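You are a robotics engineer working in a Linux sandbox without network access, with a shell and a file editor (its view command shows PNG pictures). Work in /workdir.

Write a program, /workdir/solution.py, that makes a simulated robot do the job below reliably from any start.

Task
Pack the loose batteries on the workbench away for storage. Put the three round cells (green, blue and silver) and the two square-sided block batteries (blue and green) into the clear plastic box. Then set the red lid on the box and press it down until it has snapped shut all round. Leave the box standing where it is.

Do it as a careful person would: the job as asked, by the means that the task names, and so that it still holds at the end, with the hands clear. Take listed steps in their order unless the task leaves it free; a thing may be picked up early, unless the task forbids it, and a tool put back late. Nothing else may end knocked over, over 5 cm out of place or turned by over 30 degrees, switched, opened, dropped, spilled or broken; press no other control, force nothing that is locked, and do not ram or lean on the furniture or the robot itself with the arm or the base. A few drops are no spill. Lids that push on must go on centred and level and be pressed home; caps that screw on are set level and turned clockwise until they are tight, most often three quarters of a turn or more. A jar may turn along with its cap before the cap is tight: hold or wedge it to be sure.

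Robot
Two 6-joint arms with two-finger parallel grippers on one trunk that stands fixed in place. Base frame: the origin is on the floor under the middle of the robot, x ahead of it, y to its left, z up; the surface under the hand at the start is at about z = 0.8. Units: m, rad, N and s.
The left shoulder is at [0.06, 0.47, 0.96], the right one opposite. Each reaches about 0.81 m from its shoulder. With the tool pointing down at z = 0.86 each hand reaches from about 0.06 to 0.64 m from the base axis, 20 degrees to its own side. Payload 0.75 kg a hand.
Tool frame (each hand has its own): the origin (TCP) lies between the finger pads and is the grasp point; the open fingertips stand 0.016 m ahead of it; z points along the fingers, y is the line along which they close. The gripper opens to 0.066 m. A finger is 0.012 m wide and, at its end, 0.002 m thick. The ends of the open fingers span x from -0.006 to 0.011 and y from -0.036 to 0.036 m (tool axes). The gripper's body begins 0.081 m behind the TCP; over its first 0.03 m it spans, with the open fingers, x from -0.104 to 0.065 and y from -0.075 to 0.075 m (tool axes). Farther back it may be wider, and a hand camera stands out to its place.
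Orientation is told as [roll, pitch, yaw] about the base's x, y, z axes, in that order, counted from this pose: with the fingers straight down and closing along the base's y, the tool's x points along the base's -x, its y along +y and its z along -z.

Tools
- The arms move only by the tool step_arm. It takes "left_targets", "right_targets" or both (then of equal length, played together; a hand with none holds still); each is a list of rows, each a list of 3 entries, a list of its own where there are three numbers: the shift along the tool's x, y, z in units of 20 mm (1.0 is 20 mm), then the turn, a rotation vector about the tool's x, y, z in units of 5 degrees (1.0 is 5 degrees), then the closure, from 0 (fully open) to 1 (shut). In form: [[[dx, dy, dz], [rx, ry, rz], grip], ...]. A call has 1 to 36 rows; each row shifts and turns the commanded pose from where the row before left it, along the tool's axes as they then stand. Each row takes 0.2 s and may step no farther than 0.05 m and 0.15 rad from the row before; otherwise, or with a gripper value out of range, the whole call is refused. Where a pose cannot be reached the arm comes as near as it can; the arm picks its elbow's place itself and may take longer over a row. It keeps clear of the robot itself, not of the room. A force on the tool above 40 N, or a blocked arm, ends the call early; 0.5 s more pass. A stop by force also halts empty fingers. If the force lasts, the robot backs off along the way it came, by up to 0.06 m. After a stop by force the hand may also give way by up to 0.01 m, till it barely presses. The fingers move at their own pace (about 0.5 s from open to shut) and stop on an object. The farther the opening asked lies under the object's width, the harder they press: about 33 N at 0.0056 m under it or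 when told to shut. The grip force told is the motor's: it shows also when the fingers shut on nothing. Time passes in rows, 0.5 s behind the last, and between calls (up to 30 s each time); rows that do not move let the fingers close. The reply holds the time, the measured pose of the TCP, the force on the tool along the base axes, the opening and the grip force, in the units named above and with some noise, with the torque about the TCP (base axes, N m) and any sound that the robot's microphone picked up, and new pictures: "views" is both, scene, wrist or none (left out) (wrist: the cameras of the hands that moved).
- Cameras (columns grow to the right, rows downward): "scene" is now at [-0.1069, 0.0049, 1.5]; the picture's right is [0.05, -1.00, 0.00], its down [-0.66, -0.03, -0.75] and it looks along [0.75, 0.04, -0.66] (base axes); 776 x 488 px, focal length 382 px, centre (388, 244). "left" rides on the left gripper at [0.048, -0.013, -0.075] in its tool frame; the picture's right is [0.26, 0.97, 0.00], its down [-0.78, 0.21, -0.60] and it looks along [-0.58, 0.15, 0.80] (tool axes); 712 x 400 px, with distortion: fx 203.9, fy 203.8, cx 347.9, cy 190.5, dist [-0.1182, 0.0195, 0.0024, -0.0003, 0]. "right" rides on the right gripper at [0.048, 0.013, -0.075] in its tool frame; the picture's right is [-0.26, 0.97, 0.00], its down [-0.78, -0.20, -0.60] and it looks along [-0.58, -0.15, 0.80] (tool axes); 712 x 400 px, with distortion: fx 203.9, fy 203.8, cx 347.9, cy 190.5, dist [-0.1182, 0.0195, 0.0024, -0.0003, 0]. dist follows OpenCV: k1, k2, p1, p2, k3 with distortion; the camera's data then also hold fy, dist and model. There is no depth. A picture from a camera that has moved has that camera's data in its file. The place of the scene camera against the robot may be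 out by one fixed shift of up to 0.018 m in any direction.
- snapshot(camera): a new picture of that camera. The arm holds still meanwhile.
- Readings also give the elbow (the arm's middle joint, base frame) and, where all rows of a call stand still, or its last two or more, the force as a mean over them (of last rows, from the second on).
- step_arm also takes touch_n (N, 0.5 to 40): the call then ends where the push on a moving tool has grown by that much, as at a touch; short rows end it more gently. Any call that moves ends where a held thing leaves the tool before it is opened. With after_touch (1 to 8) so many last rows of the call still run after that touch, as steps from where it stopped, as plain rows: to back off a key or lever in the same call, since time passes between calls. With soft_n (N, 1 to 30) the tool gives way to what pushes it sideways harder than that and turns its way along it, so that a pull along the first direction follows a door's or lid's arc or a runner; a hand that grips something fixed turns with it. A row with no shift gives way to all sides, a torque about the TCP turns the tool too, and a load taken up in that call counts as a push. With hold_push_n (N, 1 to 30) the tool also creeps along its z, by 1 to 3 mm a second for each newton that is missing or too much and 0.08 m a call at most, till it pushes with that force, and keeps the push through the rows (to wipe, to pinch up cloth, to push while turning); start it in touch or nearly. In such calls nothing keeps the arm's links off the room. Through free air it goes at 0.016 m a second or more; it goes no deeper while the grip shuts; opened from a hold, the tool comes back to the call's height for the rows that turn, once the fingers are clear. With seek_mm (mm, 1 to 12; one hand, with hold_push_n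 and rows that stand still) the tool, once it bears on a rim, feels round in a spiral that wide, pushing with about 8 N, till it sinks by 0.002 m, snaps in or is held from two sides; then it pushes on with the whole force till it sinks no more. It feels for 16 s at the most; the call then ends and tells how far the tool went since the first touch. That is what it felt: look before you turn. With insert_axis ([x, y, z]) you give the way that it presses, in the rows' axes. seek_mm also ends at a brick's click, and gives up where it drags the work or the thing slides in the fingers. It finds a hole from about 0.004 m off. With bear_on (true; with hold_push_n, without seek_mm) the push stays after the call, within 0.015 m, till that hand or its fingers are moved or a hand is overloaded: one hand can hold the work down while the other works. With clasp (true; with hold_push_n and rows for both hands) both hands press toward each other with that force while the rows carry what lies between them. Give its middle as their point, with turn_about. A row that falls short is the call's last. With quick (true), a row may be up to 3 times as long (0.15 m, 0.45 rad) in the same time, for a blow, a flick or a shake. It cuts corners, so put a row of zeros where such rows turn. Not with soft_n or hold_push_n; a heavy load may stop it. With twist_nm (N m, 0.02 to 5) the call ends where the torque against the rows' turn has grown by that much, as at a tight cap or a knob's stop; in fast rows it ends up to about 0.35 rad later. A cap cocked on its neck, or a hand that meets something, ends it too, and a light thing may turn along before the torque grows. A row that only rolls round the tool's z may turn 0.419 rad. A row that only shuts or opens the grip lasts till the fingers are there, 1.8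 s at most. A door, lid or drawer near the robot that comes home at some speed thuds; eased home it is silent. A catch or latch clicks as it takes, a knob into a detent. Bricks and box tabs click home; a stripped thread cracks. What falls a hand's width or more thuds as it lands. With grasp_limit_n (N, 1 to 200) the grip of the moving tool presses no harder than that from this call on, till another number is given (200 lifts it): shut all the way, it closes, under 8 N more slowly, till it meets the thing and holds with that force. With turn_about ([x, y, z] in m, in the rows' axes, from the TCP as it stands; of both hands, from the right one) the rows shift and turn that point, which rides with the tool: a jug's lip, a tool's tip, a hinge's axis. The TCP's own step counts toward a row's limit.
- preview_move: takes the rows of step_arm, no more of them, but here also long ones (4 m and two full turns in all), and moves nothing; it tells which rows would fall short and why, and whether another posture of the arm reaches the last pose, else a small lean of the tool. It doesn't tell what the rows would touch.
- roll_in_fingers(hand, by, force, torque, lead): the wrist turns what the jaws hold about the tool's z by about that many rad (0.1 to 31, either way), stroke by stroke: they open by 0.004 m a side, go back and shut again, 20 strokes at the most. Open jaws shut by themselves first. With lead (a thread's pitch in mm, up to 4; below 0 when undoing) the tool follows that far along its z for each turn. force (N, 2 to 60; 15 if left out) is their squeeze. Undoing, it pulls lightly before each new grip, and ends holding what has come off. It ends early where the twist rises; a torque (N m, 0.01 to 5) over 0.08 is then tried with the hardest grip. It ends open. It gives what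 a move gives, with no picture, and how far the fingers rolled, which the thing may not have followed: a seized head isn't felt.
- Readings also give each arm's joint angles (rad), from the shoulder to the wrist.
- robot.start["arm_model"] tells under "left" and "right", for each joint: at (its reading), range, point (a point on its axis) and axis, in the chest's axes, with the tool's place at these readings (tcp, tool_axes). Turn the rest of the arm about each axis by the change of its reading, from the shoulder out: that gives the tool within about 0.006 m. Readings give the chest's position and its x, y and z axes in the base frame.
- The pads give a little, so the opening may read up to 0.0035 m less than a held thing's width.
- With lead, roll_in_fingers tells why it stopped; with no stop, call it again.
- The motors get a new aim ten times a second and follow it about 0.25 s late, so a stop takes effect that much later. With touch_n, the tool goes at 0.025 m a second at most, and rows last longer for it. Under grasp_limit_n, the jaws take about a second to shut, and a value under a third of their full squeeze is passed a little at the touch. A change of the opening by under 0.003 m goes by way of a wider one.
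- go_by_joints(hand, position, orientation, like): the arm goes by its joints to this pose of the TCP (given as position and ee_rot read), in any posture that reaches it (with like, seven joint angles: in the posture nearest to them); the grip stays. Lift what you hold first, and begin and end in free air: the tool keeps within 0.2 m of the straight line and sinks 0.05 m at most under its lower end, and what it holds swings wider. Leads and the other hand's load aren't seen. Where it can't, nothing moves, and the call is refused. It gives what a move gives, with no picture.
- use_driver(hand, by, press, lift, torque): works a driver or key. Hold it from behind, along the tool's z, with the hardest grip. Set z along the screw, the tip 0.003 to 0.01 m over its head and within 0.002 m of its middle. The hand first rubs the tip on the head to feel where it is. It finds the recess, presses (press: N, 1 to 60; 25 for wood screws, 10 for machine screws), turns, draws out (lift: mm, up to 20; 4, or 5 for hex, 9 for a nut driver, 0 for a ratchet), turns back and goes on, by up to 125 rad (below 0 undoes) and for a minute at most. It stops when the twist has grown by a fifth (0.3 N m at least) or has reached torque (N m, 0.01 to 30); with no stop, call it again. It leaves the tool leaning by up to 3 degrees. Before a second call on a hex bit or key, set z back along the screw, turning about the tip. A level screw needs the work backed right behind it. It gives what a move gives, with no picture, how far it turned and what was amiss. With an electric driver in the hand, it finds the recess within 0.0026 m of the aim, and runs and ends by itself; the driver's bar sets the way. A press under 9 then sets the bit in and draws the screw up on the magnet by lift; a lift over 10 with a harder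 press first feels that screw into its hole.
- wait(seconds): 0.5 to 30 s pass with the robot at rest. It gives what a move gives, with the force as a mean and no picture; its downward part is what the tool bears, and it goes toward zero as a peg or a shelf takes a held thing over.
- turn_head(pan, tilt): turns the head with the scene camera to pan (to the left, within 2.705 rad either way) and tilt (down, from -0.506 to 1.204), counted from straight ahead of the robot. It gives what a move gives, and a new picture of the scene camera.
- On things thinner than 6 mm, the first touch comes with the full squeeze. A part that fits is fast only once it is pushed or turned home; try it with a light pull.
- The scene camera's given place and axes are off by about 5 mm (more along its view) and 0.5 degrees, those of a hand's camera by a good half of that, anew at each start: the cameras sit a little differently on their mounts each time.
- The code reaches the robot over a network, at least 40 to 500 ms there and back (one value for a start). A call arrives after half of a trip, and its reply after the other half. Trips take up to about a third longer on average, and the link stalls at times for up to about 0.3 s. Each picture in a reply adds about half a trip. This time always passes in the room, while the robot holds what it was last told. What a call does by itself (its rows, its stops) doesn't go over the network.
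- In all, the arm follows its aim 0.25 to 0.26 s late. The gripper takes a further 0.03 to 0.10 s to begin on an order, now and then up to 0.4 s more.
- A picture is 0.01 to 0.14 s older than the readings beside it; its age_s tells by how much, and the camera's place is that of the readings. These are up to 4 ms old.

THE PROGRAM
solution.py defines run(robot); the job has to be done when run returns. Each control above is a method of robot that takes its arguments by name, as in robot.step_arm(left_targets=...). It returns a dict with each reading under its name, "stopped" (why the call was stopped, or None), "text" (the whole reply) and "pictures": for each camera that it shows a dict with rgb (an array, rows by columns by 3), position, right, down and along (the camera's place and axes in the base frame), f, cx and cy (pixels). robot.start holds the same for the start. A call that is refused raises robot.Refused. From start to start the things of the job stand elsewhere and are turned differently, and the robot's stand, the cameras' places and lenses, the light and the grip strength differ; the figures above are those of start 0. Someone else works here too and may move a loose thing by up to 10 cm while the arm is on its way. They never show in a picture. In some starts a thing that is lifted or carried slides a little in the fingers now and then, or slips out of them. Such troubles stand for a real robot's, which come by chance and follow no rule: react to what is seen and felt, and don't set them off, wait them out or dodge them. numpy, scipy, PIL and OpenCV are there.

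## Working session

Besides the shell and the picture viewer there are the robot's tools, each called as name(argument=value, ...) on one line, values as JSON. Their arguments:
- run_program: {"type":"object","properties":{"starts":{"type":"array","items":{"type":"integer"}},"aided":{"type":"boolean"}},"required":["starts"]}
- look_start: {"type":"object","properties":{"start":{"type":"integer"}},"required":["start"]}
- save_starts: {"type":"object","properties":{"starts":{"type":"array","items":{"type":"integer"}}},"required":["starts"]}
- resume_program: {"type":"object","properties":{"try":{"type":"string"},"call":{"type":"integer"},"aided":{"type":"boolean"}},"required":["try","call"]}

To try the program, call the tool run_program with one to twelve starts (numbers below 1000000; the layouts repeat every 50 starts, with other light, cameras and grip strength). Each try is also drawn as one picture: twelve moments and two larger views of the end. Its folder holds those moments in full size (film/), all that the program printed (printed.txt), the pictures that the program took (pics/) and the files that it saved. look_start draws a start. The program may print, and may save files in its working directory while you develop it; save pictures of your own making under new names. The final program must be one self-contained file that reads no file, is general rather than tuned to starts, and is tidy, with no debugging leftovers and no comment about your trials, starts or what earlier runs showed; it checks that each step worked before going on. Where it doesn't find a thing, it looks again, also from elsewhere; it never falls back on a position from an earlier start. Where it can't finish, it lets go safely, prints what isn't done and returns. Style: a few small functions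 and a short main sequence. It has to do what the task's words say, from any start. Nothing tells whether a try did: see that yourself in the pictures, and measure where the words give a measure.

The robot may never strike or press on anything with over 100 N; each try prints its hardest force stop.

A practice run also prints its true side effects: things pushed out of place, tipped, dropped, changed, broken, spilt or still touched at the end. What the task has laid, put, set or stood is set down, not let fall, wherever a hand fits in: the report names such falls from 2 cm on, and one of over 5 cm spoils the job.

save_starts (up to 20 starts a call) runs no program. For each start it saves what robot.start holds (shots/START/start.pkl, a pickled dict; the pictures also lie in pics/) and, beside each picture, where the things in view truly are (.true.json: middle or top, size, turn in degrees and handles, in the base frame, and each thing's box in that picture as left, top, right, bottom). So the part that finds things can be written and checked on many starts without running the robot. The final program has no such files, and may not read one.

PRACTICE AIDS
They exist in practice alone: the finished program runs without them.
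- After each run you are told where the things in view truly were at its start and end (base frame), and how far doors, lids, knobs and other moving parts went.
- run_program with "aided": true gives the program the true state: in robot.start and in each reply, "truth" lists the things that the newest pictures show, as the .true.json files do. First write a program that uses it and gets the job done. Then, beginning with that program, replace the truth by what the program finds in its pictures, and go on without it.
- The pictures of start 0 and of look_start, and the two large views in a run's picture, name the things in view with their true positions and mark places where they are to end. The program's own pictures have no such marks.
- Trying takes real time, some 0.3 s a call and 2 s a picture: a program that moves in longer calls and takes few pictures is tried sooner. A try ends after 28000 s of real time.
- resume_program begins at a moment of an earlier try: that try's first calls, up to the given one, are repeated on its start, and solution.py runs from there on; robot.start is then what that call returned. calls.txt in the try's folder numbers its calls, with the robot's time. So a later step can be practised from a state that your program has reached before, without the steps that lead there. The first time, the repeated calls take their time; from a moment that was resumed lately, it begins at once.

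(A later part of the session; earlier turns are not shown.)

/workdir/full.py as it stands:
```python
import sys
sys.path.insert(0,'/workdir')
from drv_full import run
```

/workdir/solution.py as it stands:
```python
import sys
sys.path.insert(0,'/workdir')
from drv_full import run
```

```bash
cd /workdir && cat src/7_*.py src/8_*.py src/9_*.py
```

```text
# ---------------------------------------------------------------- the batteries

def strain(q):
    """Cost of postures: infinite out of reach, and growing as the arm stretches or its wrist straightens."""
    cost = 2 * ramp(q[..., 2], 1.2, 0.8) ** 2 + ramp(abs(q[..., 4]), 0.6, 0.2) + ramp(abs(q[..., 5]), 2.6, 3)
    return np.where(reachable(q), cost, np.inf)


def squeeze(clearance, wanted):
    """Cost of having less room than wanted."""
    return (np.maximum(wanted - clearance, 0) / (2.5 * MM)) ** 2


def grasps(battery):
    """Tool poses that hold a battery across a level axis, its width in each, and their costs."""
    middle, axes = battery.pose[:3, 3], battery.pose[:3, :3].T
    tilts = (-12, 0, 12) if isinstance(battery, Cell) else (0,)
    level = [k for k in (0, 1) if abs(axes[k, 2]) < 0.5]
    k, sense, lean, tilt = grid(level, (1, -1), range(-56, 57, 8), tilts).T
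    across, lean, tilt = axes[k.astype(int)] * sense[:, None], lean * DEG, tilt * DEG
    height = np.maximum(middle[2] - 4.5 * MM + (middle[2] > TABLE + 0.015) * 8 * MM, TABLE + 1.5 * MM + 5 * MM * abs(np.sin(lean)))
    tools = (pose(middle * [1, 1, 0] + np.outer(height, Z)) @ spin(Z, np.arctan2(-across[:, 0], across[:, 1]))
             @ spin(X, tilt) @ aim(0, lean) @ pose(-TIP))
    return tools, 2 * np.where(k, battery.b, battery.a), (lean / 0.6) ** 2 + (tilt / 0.15) ** 2


def berths(rig, battery, lying):
    """Poses for a battery just over the floor of the box, and their costs: cells go to one end, blocks to the other."""
    box, cell = rig.box, isinstance(battery, Cell)
    x, y, yaw, roll = (grid(range(-52, 53, 2), (0,), (80, 90, 100, 260, 270, 280), (-24, -12, 0, 12, 24)) if cell else
                       grid(range(-56, 57, 4), range(-18, 19, 6), range(0, 360, 30), (0,))).T
    lengthwise = lying[:3, 2 if abs(lying[2, 2]) < 0.5 else 0]
    stance = spin(Z, -np.arctan2(lengthwise[1], lengthwise[0])) @ pose(-lying[:3, 3]) @ lying
    height = lying[2, 3] - box.pose[2, 3] + 8 * MM
    poses = box.pose @ pose(np.c_[x, y, 0 * x] * MM + Z * height) @ spin(Z, yaw * DEG) @ stance @ spin(Z, roll * DEG)
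    body = carried(poses, np.vstack([along(closed(battery.ring(z)), 5 * MM)[0] for z in np.linspace(-battery.h, battery.h, 7)]))
    room = np.min([thing.distance(body) for thing in rig.known() if thing is not battery], axis=(0, 2))
    far_end = np.sign(box.pose[:3, 0] @ (box.pose[:3, 3] - rig.left.shoulder))
    costs = squeeze(room, 6.5 * MM) + (roll / 30) ** 2 + (-0.12 if cell else 0.05) * far_end * x - 0.03 * abs(y)
    keep = room > min(MM, room.max() - 2 * MM)
    return poses[keep], costs[keep] - costs[keep].min()


def best_berth(arm, battery, width, tools, costs, limit):
    """Cost and tool pose of the best way to set a battery down, if one is cheaper than the limit."""
    costs, best = costs + strain(arm.joints(tools)) + 0.1 * strain(arm.joints(raised(tools, HOVER))), None
    harmless = [battery, *arm.rig.arms, *(other for other in arm.rig.batteries if isinstance(other, Cell))]
    for batch in np.array_split(np.argsort(costs), 1 + len(costs) // 60):
        if costs[batch[0]] < limit:
            totals = costs[batch] + squeeze(arm.clearance(tools[batch], width + 0.005, harmless), 9 * MM)
            if totals.min() < limit:
                limit, best = totals.min(), tools[batch[totals.argmin()]]
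    return limit, best


def plan_grasp(rig, battery):
    """The best arm, grasp and width for taking a battery and setting it down in the box."""
    tools, widths, grasp_costs = grasps(battery)
    places, place_costs = berths(rig, battery, battery.pose)
    options = []
    for arm in rig.arms:
        q = arm.joints(tools)
        costs = grasp_costs + strain(q) + 0.1 * strain(arm.joints(raised(tools, HOVER))) + 0.2 * norm(q - arm.q, axis=1)
        options += [(cost + squeeze(arm.clearance(tool, width + 0.018, [battery, *rig.arms]), 6 * MM), arm, tool, width)
                    for cost, tool, width in zip(costs, tools, widths) if cost < np.inf]
    best, plan = 50, None
    for cost, arm, tool, width in sorted(options, key=lambda option: option[0]):
        more, place = best_berth(arm, battery, width, places @ inv(battery.pose) @ tool, place_costs, best - cost)
        if place is not None:
            best, plan = cost + more, (arm, tool, width)
    if plan is None:
        raise Trouble(f"no way to take the {battery.name} to the box")
    return plan


def find_battery(rig, battery):
    """Search for a battery. One that was last over the box and shows nowhere lies hidden in it."""
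    try:
        find(rig, battery)
    except Missing:
        if not rig.box.spans(battery):
            raise
        battery.pose, battery.astray = raised(battery.pose, TABLE + 0.015 - battery.pose[2, 3]), False


def hovers(arm, T):
    return norm(gap(arm.tool(), raised(T, HOVER)) * [1, 1, 1, 0.03, 0.03, 0.03]) < 0.02


def take_battery(rig, battery):
    """Bring a hand over a battery, looking and planning anew until it lies under that hand, and lift it."""
    for looks in range(5):
        if battery.astray:
            find_battery(rig, battery)
        if rig.box.holds(battery):
            return None
        arm, grasp, width = plan_grasp(rig, battery)
        if looks and hovers(arm, grasp):
            arm.opening = width + 0.018
            arm.move(raised(grasp, HOVER))
            arm.settle(raised(grasp, 0.025), 2 * MM)
            arm.settle(grasp, 2 * MM, free=False)
            arm.seize(battery, width)
            arm.move(raised(grasp, 0.03))
            return arm
        rig.other(arm).park()
        arm.opening = OPEN
        arm.travel(arm.joints(raised(grasp, HOVER)))
        locate(glance(rig, arm), battery)
    raise Trouble(f"the {battery.name} does not lie still")


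def track_box(rig, views):
    """Update the box and the batteries in it."""
    inside = [(battery, inv(rig.box.pose) @ battery.pose) for battery in rig.batteries if rig.box.holds(battery)]
    if not locate(views, rig.box, reach=0.15):
        find(rig, rig.box)
    for battery, berth in inside:
        battery.pose = rig.box.pose @ berth


def stow_battery(rig, arm):
    """Bring the held battery over the box, looking and planning anew until the box stands under it, and set it down."""
    battery, width = arm.held, arm.width + MM
    for looks in range(5):
        places, costs = berths(rig, battery, arm.source @ arm.hold)
        _, place = best_berth(arm, battery, width, places @ inv(arm.hold), costs, 60)
        if place is None:
            break
        if looks and hovers(arm, place):
            return arm.put_down(place, 0.006)
        arm.travel(arm.joints(raised(place, HOVER)))
        track_box(rig, glance(rig, arm))
    raise Trouble(f"no way to set the {battery.name} down in the box")


def check_contents(rig, arm, newest):
    """Look where the batteries lie in the box. If the newest does not show there, it is searched for."""
    views = inspect(rig, arm, rig.box.pose[:3, 3], 0.2) + [rig.look(rig.head)]
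    track_box(rig, views)
    for battery in filter(rig.box.holds, rig.batteries):
        if not locate(views, battery, reach=0.035) and battery is newest:
            find_battery(rig, battery)
        battery.astray = False


def pack(rig):
    """Put the batteries into the box. One that gives trouble goes to the end of the queue."""
    while loose := [battery for battery in rig.batteries if not rig.box.holds(battery)]:
        rig.batteries.sort(key=lambda battery: battery is loose[0])
        if arm := take_battery(rig, loose[0]):
            stow_battery(rig, arm)
            check_contents(rig, arm, loose[0])
        if not rig.box.holds(loose[0]):
            raise Trouble(f"the {loose[0].name} did not end up in the box")


# ---------------------------------------------------------------- the lid

BITE, CARRY = 0.0105, 0.91
SPOTS = grid((0, 40, -40), (0,), (6,)) * MM

# The lid fits the rim within a millimetre, so it is hooked over the far end and then over the far side of the box.
LANDING = ((4, 4, 22, 4.5, 0), (4, 4, 13, 4.5, 0), (-2, 4, 13, 4.5, 0), (-3.5, 4, 5.5, 2, 7),
           (-4, -3.5, 5.5, 2, 7), (-4.5, -4.5, 5.5, 5, 2))


class Pinch:
    """A way to move the lid by a corner, one finger on top and one under its skirt; it is too wide to grasp across.

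    To keep the hand off the bench the fingers come in pitched down. They hold firmly only once the corner
    has been raised, with the far end still resting, so that the lid lies flat between them.
    """

    def __init__(self, lid, start, goal, arm, bend, corner, angle, roll):
        self.start, self.goal, self.arm, self.bend, self.corner, self.roll = start, goal, arm, bend, corner, roll
        self.heading = np.arctan2(-corner[1] * np.sin(angle), -corner[0] * np.cos(angle))
        clear_of_tab = (angle + 82 * DEG) / 3
        outward = corner * [np.cos(clear_of_tab), np.sin(clear_of_tab), 0]
        self.edge = pose(corner * [lid.a - lid.r, lid.b - lid.r, 0] + lid.r * outward - lid.h * Z)
        self.far_end = pose(-corner * 0.06 * X - lid.h * Z)
        self.flat = self.grasp(5 * DEG)

    def grasp(self, pitch):
        width = (0.0145 + BITE * np.sin(pitch)) / np.cos(pitch)
        return (self.edge @ aim(self.heading, np.pi / 2 - pitch, self.roll)
                @ pose(np.sign(self.roll) * width / 2 * Y + BITE * Z - TIP))

    def entry(self, resting, short=0):
        """The tool as it comes to the lid where that rests."""
        low = ramp(resting[2, 3] - TABLE, 0.05, 0.016)
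        return resting @ self.grasp((20 + 20 * low) * DEG) @ pose(-short * Z)

    def tipped(self, resting):
        """The lid with its corner raised from where it rests."""
        lift = 0.02 + max(0, TABLE + 0.05 - resting[2, 3])
        return resting @ self.far_end @ spin(Y, -self.corner[0] * lift / 0.138) @ inv(self.far_end)

    def landing(self, lengthwise, across, height, end_dip, side_dip):
        """The goal, shifted (mm) and dipped (degrees) away from the held corner, which is raised."""
        shift = Z * height - self.corner * [lengthwise, across, 0]
        dip = np.cross(self.corner * [end_dip, side_dip, 0], Z)
        return self.goal @ self.edge @ pose(shift * MM, dip * DEG) @ inv(self.edge)

    def passage(self):
        """Tool poses that carry the lid from over its start to over its goal."""
        A, B = (pose([*T[:2, 3], CARRY], Z * np.arctan2(T[1, 0], T[0, 0])) for T in (self.start, self.goal))
        return nudged(A, np.outer(np.linspace(0, 1, 16), gap(A, B))) @ inv(A) @ self.tipped(A) @ self.flat

    def onto_box(self):
        return self.goal[2, 3] > TABLE + 0.058

    def cost(self):
        arm, lid, box = self.arm, self.arm.rig.lid, self.arm.rig.box
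        last = (self.landing(*LANDING[-1]) if self.onto_box() else self.tipped(self.goal)) @ self.flat
        tools = np.array([self.entry(self.start, 0.03), self.entry(self.start), self.tipped(self.start) @ self.flat,
                          *self.passage(), last, last @ pose(-0.03 * Z)])
        path = arm.joints(tools, self.bend)
        cost = strain(path).max() + (abs(np.diff(path, axis=0)).max() / 0.5) ** 4
        if cost == np.inf:
            return cost
        body = arm.rig.clearance(carried(tools, HAND_BODY), arm, [lid]).min()
        fingers = min(arm.clearance(tools[1], 0.018, [lid]), box.beside(carried(inv(box.pose) @ tools[1], TIP[None])[0]))
        return cost + (self.bend < 0) + squeeze(body, 14 * MM) + squeeze(fingers, 3 * MM)


def best_pinch(rig, start, goals):
    pinches = [Pinch(rig.lid, start, *options) for options in itertools.product(
        goals, rig.arms, (1, -1), grid((1, -1), (1, -1), (0,)), np.arange(28, 53, 8) * DEG, (np.pi / 2, -np.pi / 2))]
    costs = [pinch.cost() for pinch in pinches]
    return min(costs), pinches[np.argmin(costs)]


def seats(rig):
    """The two poses of the lid on the rim of the box, the nearer first."""
    poses = rig.box.pose @ pose(Z * (rig.box.h + rig.lid.h)) @ spin(Z, np.array([0, np.pi]))
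    return sorted(poses, key=lambda T: -T[:3, 0] @ rig.lid.pose[:3, 0])


def plan_lid(rig):
    """The next move of the lid: onto the box or, where no arm can do that well, round on the spot first."""
    best, plan = best_pinch(rig, rig.lid.pose, seats(rig))
    for turn in np.array([-30, 30, -55, 55, -80, 80]) * DEG:
        if best > 5 and not rig.box.spans(rig.lid):
            between = rig.lid.pose @ spin(Z, turn)
            cost, pinch = best_pinch(rig, rig.lid.pose, [between])
            cost += 4 + best_pinch(rig, between, seats(rig))[0]
            if cost < best:
                best, plan = cost, pinch
    if best > 40:
        raise Trouble("no way to take the lid to the box")
    return plan


def take_lid(rig, pinch):
    arm, lid = pinch.arm, rig.lid
    arm.opening = 0.036
    arm.travel(arm.joints(raised(pinch.entry(lid.pose, 0.03), HOVER), pinch.bend))
    confirm([rig.look(rig.head)], lid)
    arm.settle(raised(pinch.entry(lid.pose, 0.03), 0.01), 3 * MM)
    fit([rig.look(arm)], [lid], spread=np.repeat([2 * MM, 0.5 * DEG], 3), reaches=(10, 6, 4, 3, 2))
    arm.settle(pinch.entry(lid.pose, 0.015))
    arm.settle(pinch.entry(lid.pose), step=0.005, free=False)
    arm.grip(0, force=3, pause=7)
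    arm.move(pinch.tipped(lid.pose) @ pinch.flat, step=0.004, free=False)
    lid.pose = arm.tool() @ inv(pinch.flat)
    arm.seize(lid, 2 * lid.h)
    arm.move(pinch.passage()[0], step=0.006)


def fit_lid(views, lid, pivot):
    """Fit the lid's pose with its tilt, if need be from guesses turned about a pivot, and then mask it in the views."""
    trials = []
    for guess in pivot @ pose(turn=grid((0, 9, -9, 18, -18), (0, 8, -8), (0,)) * DEG) @ inv(pivot) @ lid.pose:
        lid.pose, loose = guess, [view.loosened() for view in views]
        fit(loose, [lid], [view.eye for view in loose], np.repeat([0.005, 0.1], 3), (12, 10, 8, 6, 4, 3, 2, 2))
        trials.append((support(loose, lid), lid.pose, loose))
        if trials[-1][0] > 0.6:
            break
    _, lid.pose, loose = max(trials, key=lambda trial: trial[0])
    confirm(loose, lid)
    for view in views:
        view.hide(carried(lid.pose, lid.corners))


def glimpse_box(rig, views):
    """Under the lid the box shows poorly, so it is updated only if it has clearly moved."""
    twin = copy.copy(rig.box)
    if locate(views, twin, reach=0.15) and norm(gap(twin.pose, rig.box.pose)[:3]) > 0.004:
        track_box(rig, views)


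def watch_lid(rig, arm):
    """See with all cameras how the lid sits in the fingers."""
    views = [rig.look(eye) for eye in (rig.head, rig.other(arm), arm)]
    fit_lid(views, rig.lid, arm.tool())
    arm.hold = inv(arm.tool()) @ rig.lid.pose
    return views[:2]


def hook_on(rig, pinch):
    arm = pinch.arm
    glimpse_box(rig, watch_lid(rig, arm))
    if norm(gap(pinch.goal, seats(rig)[0]) * [1, 1, 1, 0, 0, 0.1]) > 0.03:
        raise Trouble("the box was moved")
    pinch.goal = seats(rig)[0]
    first, *others = (pinch.landing(*stage) for stage in LANDING)
    arm.move(first @ inv(arm.hold))
    watch_lid(rig, arm)
    arm.settle(first @ inv(arm.hold))
    for stage in others:
        arm.move(stage @ inv(arm.hold), step=0.003, free=False)
    arm.let_go(0.006)


def move_lid(rig):
    pinch = plan_lid(rig)
    arm = pinch.arm
    take_lid(rig, pinch)
    arm.follow(arm.joints(pinch.passage(), pinch.bend))
    inspect(rig, rig.other(arm), rig.lid.pose[:3, 3], dip=35 * DEG)
    if pinch.onto_box():
        hook_on(rig, pinch)
    else:
        watch_lid(rig, arm)
        arm.put_down(pinch.tipped(pinch.goal) @ inv(arm.hold), OPEN)


def stroke(rig, spot, depth, shifts=()):
    """Bear on a spot with shut fingers, then go through some shifts. The arm yields outward, so it is aimed inward."""
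    options = []
    for arm, lean in itertools.product(rig.arms, np.arange(0, 41, 5) * DEG):
        outward = unit((spot - arm.shoulder) * [1, 1, 0])
        tool = pose(spot) @ aim(np.arctan2(outward[1], outward[0]), lean) @ pose(-TIP)
        options.append((strain(arm.joints(tool)) + (lean / 0.5) ** 2, arm, tool, outward))
    _, arm, tool, outward = min(options, key=lambda option: option[0])
    rig.other(arm).park()
    arm.opening = 0
    arm.travel(arm.joints(raised(tool, 0.04)))
    arm.settle(raised(tool, 0.012), 3 * MM)
    tool = pose(-depth * (Z + 0.2 * outward)) @ tool
    arm.move(tool, step=0.008, free=False)
    for shift in shifts:
        arm.move(pose(shift) @ tool, step=0.003, free=False)
    arm.move(raised(arm.tool(), 0.04), free=False)


def ease_in(rig, depth):
    """Slide a lid that is caught on the rim toward its place and its high side, and waggle it there."""
    spots = carried(rig.lid.pose, SPOTS)
    misses = (carried(seats(rig)[0], SPOTS) - spots) * [1, 1, 0]
    k = np.argmax(norm(misses, axis=1) + [0.003, 0, 0])
    uphill = -rig.lid.pose[:3, 2] * [1, 1, 0]
    shift = misses[k] + 0.008 * uphill / max(norm(uphill), 2 * DEG)
    aside = 0.003 * np.cross(unit(shift), Z)
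    stroke(rig, spots[k], depth, (shift, shift + aside, shift - aside))


def look_at_lid(rig):
    rig.lid.footing = ON_BOX if rig.box.spans(rig.lid) else ON_DISH
    views = find(rig, rig.lid)
    fit_lid(views, rig.lid, rig.lid.pose)
    (glimpse_box if rig.box.spans(rig.lid) else track_box)(rig, views)


def seated(rig):
    """Whether the lid lies on the box with no side caught on the rim."""
    corners = carried(inv(rig.box.pose) @ rig.lid.pose, rig.lid.corners)
    return norm(corners.mean(0)[:2]) < 0.02 and corners[:, 2].max() < rig.box.h + 0.0125


def cover(rig):
    """Move the lid until it is seen to be seated on the box."""
    depths = itertools.cycle((0.005, 0.007, 0.01))
    for _ in range(7):
        look_at_lid(rig)
        if seated(rig):
            return
        if (abs(carried(inv(seats(rig)[0]) @ rig.lid.pose, SPOTS) - SPOTS) < (0.01, 0.025, 0.02)).all():
            ease_in(rig, next(depths))
        else:
            move_lid(rig)
        rest(rig)
    raise Trouble("the lid does not seat")


def press(rig):
    """Press on the middle of the lid and toward each end, ever harder, until it has snapped and lies flat."""
    for depth in (0.018, 0.024, 0.03):
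        if not seated(rig):
            cover(rig)
        for spot in carried(rig.lid.pose, SPOTS):
            stroke(rig, spot, depth)
        look_at_lid(rig)
        if rig.snaps and seated(rig):
            return
    raise Trouble("the lid did not snap shut")


# ---------------------------------------------------------------- the job

def rest(rig):
    """Put back whatever is held, and bring the hands to their rest places."""
    for arm in sorted(rig.arms, key=lambda arm: -arm.tool()[2, 3]):
        if arm.held:
            arm.put_back()
        elif arm.clearance(arm.tool()) < 0.01:
            arm.let_go(0.012)
        arm.park()


def attempt(rig, step, tries):
    """Try a step, from the rest places, until it works."""
    for _ in range(tries):
        try:
            rest(rig)
            step(rig)
            return True
        except (Trouble, rig.robot.Refused) as trouble:
            print(f"{step.__name__}: {trouble}")
    return False


def run(robot):
    rig = Rig(robot)
    if not (attempt(rig, survey, 6) and attempt(rig, pack, 14)):
        print("Not done: the batteries are not all in the box, and the lid is not on.")
    elif not attempt(rig, cover, 5):
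        print("Not done: the lid is not on the box.")
    elif not attempt(rig, press, 2):
        print("Not done: the lid has not snapped shut.")
    attempt(rig, rest, 3)
```

```bash
cd /workdir && cat drv_full.py rec.py sl2.py ed.py; cmp full.py solution.py && echo same
```

```text
import sys,os,glob
sys.path.insert(0,'/workdir')
import sol
from rec import *
def hook(robot):
    rec=Rec(robot);watch(sol,rec)
    oi=sol.Rig.__init__
    def init(self,r): oi(self,r);rec.rig=self
    sol.Rig.__init__=init
    old=sol.Arm.follow
    def follow(self,*a,**k):
        old(self,*a,**k);lid=rec.rig.lid
        if rec.T and lid.pose is not None and self.tool()[2,2]>-.8 and np.linalg.norm(self.tool()[:3,3]-lid.pose[:3,3])<0.11 and abs(self.tool()[2,3]-lid.pose[2,3])<.03:
            rec.snapshot(camera=self.name);lidrel(rec)
    sol.Arm.follow=follow
    of=sol.fit
    def fit(views,things,*a,**k):
        p=things[0].pose;of(views,things,*a,**k);t=things[0];g=sol.gap(p,t.pose)
        if 'spread' in k: log('  fit',rec.n,'pic',rec.np-1,t.name,'by',(g[:3]*1e3).round(1),np.degrees(g[3:]).round(1),describe(sol,rec,t),['%d/%d'%tuple(v.support(t)) for v in views])
    sol.fit=fit
    ol=sol.fit_lid
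    def fit_lid(views,t,pivot):
        p=t.pose
        try: ol(views,t,pivot)
        finally: g=sol.gap(p,t.pose);log('  fit',rec.n,'pic',rec.np-1,t.name,'by',(g[:3]*1e3).round(0),np.degrees(g[3:]).round(0),describe(sol,rec,t),'s%.2f'%rec.sup)
    sol.fit_lid=fit_lid
    oc=sol.confirm
    def confirm(views,t):
        rec.sup=sol.support(views,t);log('  conf',rec.n,t.name,'%.2f'%sol.support(views,t),['%d/%d'%tuple(v.support(t)) for v in views]);oc(views,t)
    sol.confirm=confirm
    def pr(*a): log('PRINT',rec.n,*a);print(*a)
    sol.print=pr
    oa=sol.attempt
    def attempt(rig,step,n):
        ok=oa(rig,step,n);log('STEP',step.__name__,ok,rec.n,'t',rec.last['time']);inbox(rec)
        if rec.T: lidrel(rec,step.__name__)
        pickle.dump(state(rig),open(step.__name__+'.pkl','wb'));return ok
    sol.attempt=attempt
    return rec
def resume(robot,run,name):
    rec=hook(robot);rig=sol.Rig(rec);restore(sol,rig,pickle.load(open(f'/workdir/runs/{run}/{name}.pkl','rb')));rec.snapshot(camera='scene');return rec,rig
def run(robot): sol.run(hook(robot))
def resume_at(robot,run,call):
    rec=hook(robot);rig=sol.Rig(rec);st=None
    with open(f'/workdir/runs/{run}/log.pkl','rb') as f:
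        while True:
            try: l=pickle.load(f)
            except EOFError: break
            if l['n']>call: break
            st=l['state']
    restore(sol,rig,st);rec.snapshot(camera='scene');log('STEP pack');return rec,rig
"""Development wrapper: logs every call, reading, picture and truth."""
import pickle,builtins,traceback,time,numpy as np
np.set_printoptions(precision=4,suppress=True,linewidth=200)
def log(*a):
    with open('log.txt','a') as f: builtins.print(*a,file=f)
class Rec:
    def __init__(s,robot):
        s.robot=robot;s.rig=None;s.start=robot.start;s.Refused=robot.Refused;s.n=0;s.np=0;s.last={k:v for k,v in robot.start.items() if k!='pictures'};s.T={};s.truth(robot.start);s.f=open('log.pkl','wb')
    def truth(s,r):
        for t in r.get('truth') or []:
            n=t['name']
            if 'block' in n:
                c=[k for k in s.T if 'block' in k];d=[np.linalg.norm(np.subtract(s.T[k]['centre'],t['centre'])) for k in c]
                n=c[int(np.argmin(d))] if len(c)==2 or (c and d[0]<0.01) else 'block%d'%len(c)
            s.T[n]=t
    def __getattr__(s,name):
        def call(**k):
            r=getattr(s.robot,name)(**k);s.n+=1;s.truth(r)
            if 'left_position' in r: s.last={a:v for a,v in r.items() if a!='pictures'}
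            extra=[l for l in r.get('text','').split('\n') if l and not l.startswith(('time','left_','right_','chest','head','left joints','right joints'))]
            if name=='step_arm' and (extra or r.get('stopped')): log('  !',s.n,name,r.get('stopped'),extra)
            for c,p in (r.get('pictures') or {}).items():
                pickle.dump(dict(cam=c,pic=p,r=s.last,T=dict(s.T),n=s.n,state=state(s.rig) if s.rig else None),s.f);s.f.flush();s.np+=1
            return r
        return call
def load(path):
    out=[]
    with open(path,'rb') as f:
        while True:
            try: out.append(pickle.load(f))
            except EOFError: return out
def watch(sol,rec):
    old=sol.Arm.follow
    def follow(self,path,free=True,pause=1,**k):
        q0=self.q.copy();L=self.learnt.copy()
        try: old(self,path,free,pause,**k)
        finally:
            e=sol.gap(self.tool(path[-1]),self.tool())
            log('    mv',rec.n,self.name[0],self.tool()[:3,3],'e',(e[:3]*1e3).round(1),np.degrees(e[3:]).round(1),'q',self.q.round(2),'F',rec.last[self.name+'_contact_force'],'w',self.width,'t',rec.last['time'])
            if free:
                with open('band.txt','a') as f: builtins.print(self.side,*path[-1],*((path[-1]-[q0,*path][-2])*len(path)),*(self.q-path[-1]),*L.ravel(),len(path),file=f)
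    sol.Arm.follow=follow
    oldl=sol.locate;oldm=sol.match
    def match(*a):
        s,p=oldm(*a);rec.score=max(s,rec.score);return s,p
    def locate(views,thing,*a,**k):
        rec.score=0;t0=time.time();ok=oldl(views,thing,*a,**k)
        log('  loc',rec.n,'pic',rec.np-1,thing.name,ok,'%.2f'%rec.score,describe(sol,rec,thing),['%d/%d'%tuple(v.support(thing)) for v in views] if thing.pose is not None else '','%.1fs'%(time.time()-t0));return ok
    sol.locate=locate;sol.match=match
def true_thing(rec,t):
    n={'Lid':'lid','Box':'clear spares box','Dish':'steel parts dish','Cell':t.colour+' rechargeable cell'}.get(type(t).__name__)
    c=[v for k,v in rec.T.items() if (k==n if n else 'block' in k)]
    return min(c,key=lambda v:np.linalg.norm(v['centre']-t.pose[:3,3])) if c else None
def describe(sol,rec,t):
    if t.pose is None: return 'none'
    cell=isinstance(t,sol.Cell);v=t.pose[:3,2*cell];y=np.degrees(np.arctan2(v[1],v[0]))+90*cell;tr=true_thing(rec,t)
    s='%s yaw %.1f tilt %.1f'%(t.pose[:3,3].round(4),y,np.degrees(np.arccos(np.clip(t.pose[2,2],-1,1))))
    return s+(' ERR %s %.1f tt %s'%(((t.pose[:3,3]-tr['centre'])*1e3).round(1),(y-tr.get('yaw',0)+90)%180-90,tr.get('tilt')) if tr else '')
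def inbox(rec):
    if 'clear spares box' not in rec.T: return
    b=rec.T['clear spares box'];a=np.radians(b['yaw']);R=np.array([[np.cos(a),np.sin(a),0],[-np.sin(a),np.cos(a),0],[0,0,1]])
    log('## box',b['centre'],b['yaw'],b.get('tilt'),*[(k[:6],(R@np.subtract(t['centre'],[*b['centre'][:2],.8])*1e3).round().astype(int).tolist(),int((t.get('yaw',0)-b['yaw']+90)%180-90),t.get('tilt')) for k,t in rec.T.items() if 'cell' in k or 'block' in k or k=='lid'])

def state(rig):
    return dict(arms=[dict(error=a.error.copy(),mount=a.mount.copy(),learnt=a.learnt.copy(),opening=a.opening,command=a.command,command_q=a.command_q,hold=a.hold,held=a.held.name if a.held else None) for a in rig.arms],head=(rig.head.told,rig.head.error.copy()) if getattr(rig,'head',None) else None,things={t.name:t.pose for t in (rig.lid,rig.dish,rig.box,*rig.batteries)})
def restore(sol,rig,st):
    for t in (rig.lid,rig.dish,rig.box,*rig.batteries): t.pose=st['things'][t.name]
    for a,d in zip(rig.arms,st['arms']):
        a.__dict__.update(d);a.held={t.name:t for t in (rig.lid,rig.dish,rig.box,*rig.batteries)}.get(d['held'])
    if st['head']: rig.head=object.__new__(sol.Head) if getattr(rig,'head',None) is None else rig.head;rig.head.told,rig.head.error=st['head']
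def lidrel(rec,tag=''):
    if 'lid' not in rec.T or 'clear spares box' not in rec.T: return
    b,t=rec.T['clear spares box'],rec.T['lid'];a=np.radians(b['yaw']);R=np.array([[np.cos(a),np.sin(a),0],[-np.sin(a),np.cos(a),0],[0,0,1]])
    log('#L',tag,(R@np.subtract(t['centre'],b['centre'])*1e3).round(1),'dyaw',(t['yaw']-b['yaw']+90)%180-90,'tilt',t['tilt'],t['foot_top_z'],'lid',t['centre'],t['yaw'],'box',b['centre'],b['yaw'],b['tilt'],'dish',rec.T.get('steel parts dish',{}).get('centre'))
import sys,subprocess,re
# even more compact lid log
o=subprocess.run(['python3','sl.py',*sys.argv[1:]],capture_output=True,text=True).stdout.split('\n');prev=None
for i,l in enumerate(o):
    if l.startswith('conf') : continue
    if re.search(r' w3[56]\.\d ',l) and re.search(r' w3[56]\.\d ',o[i+1]): continue
    l=re.sub(r"\[0\.\d+ -?0\.\d+ 0\.\d+\] ",'',l);l=l.replace("', '"," ").replace("'",'').replace('red ','').replace('clear ','');l=re.sub(r' dish \S+ \S+','',l)
    print(l[:150])
def sub(f,a,b):
    import glob
    f=glob.glob(f'/workdir/src/{f}_*.py')[0] if isinstance(f,int) else f
    s=open(f).read();assert s.count(a)==1,(f,a,s.count(a));open(f,'w').write(s.replace(a,b))
same
```

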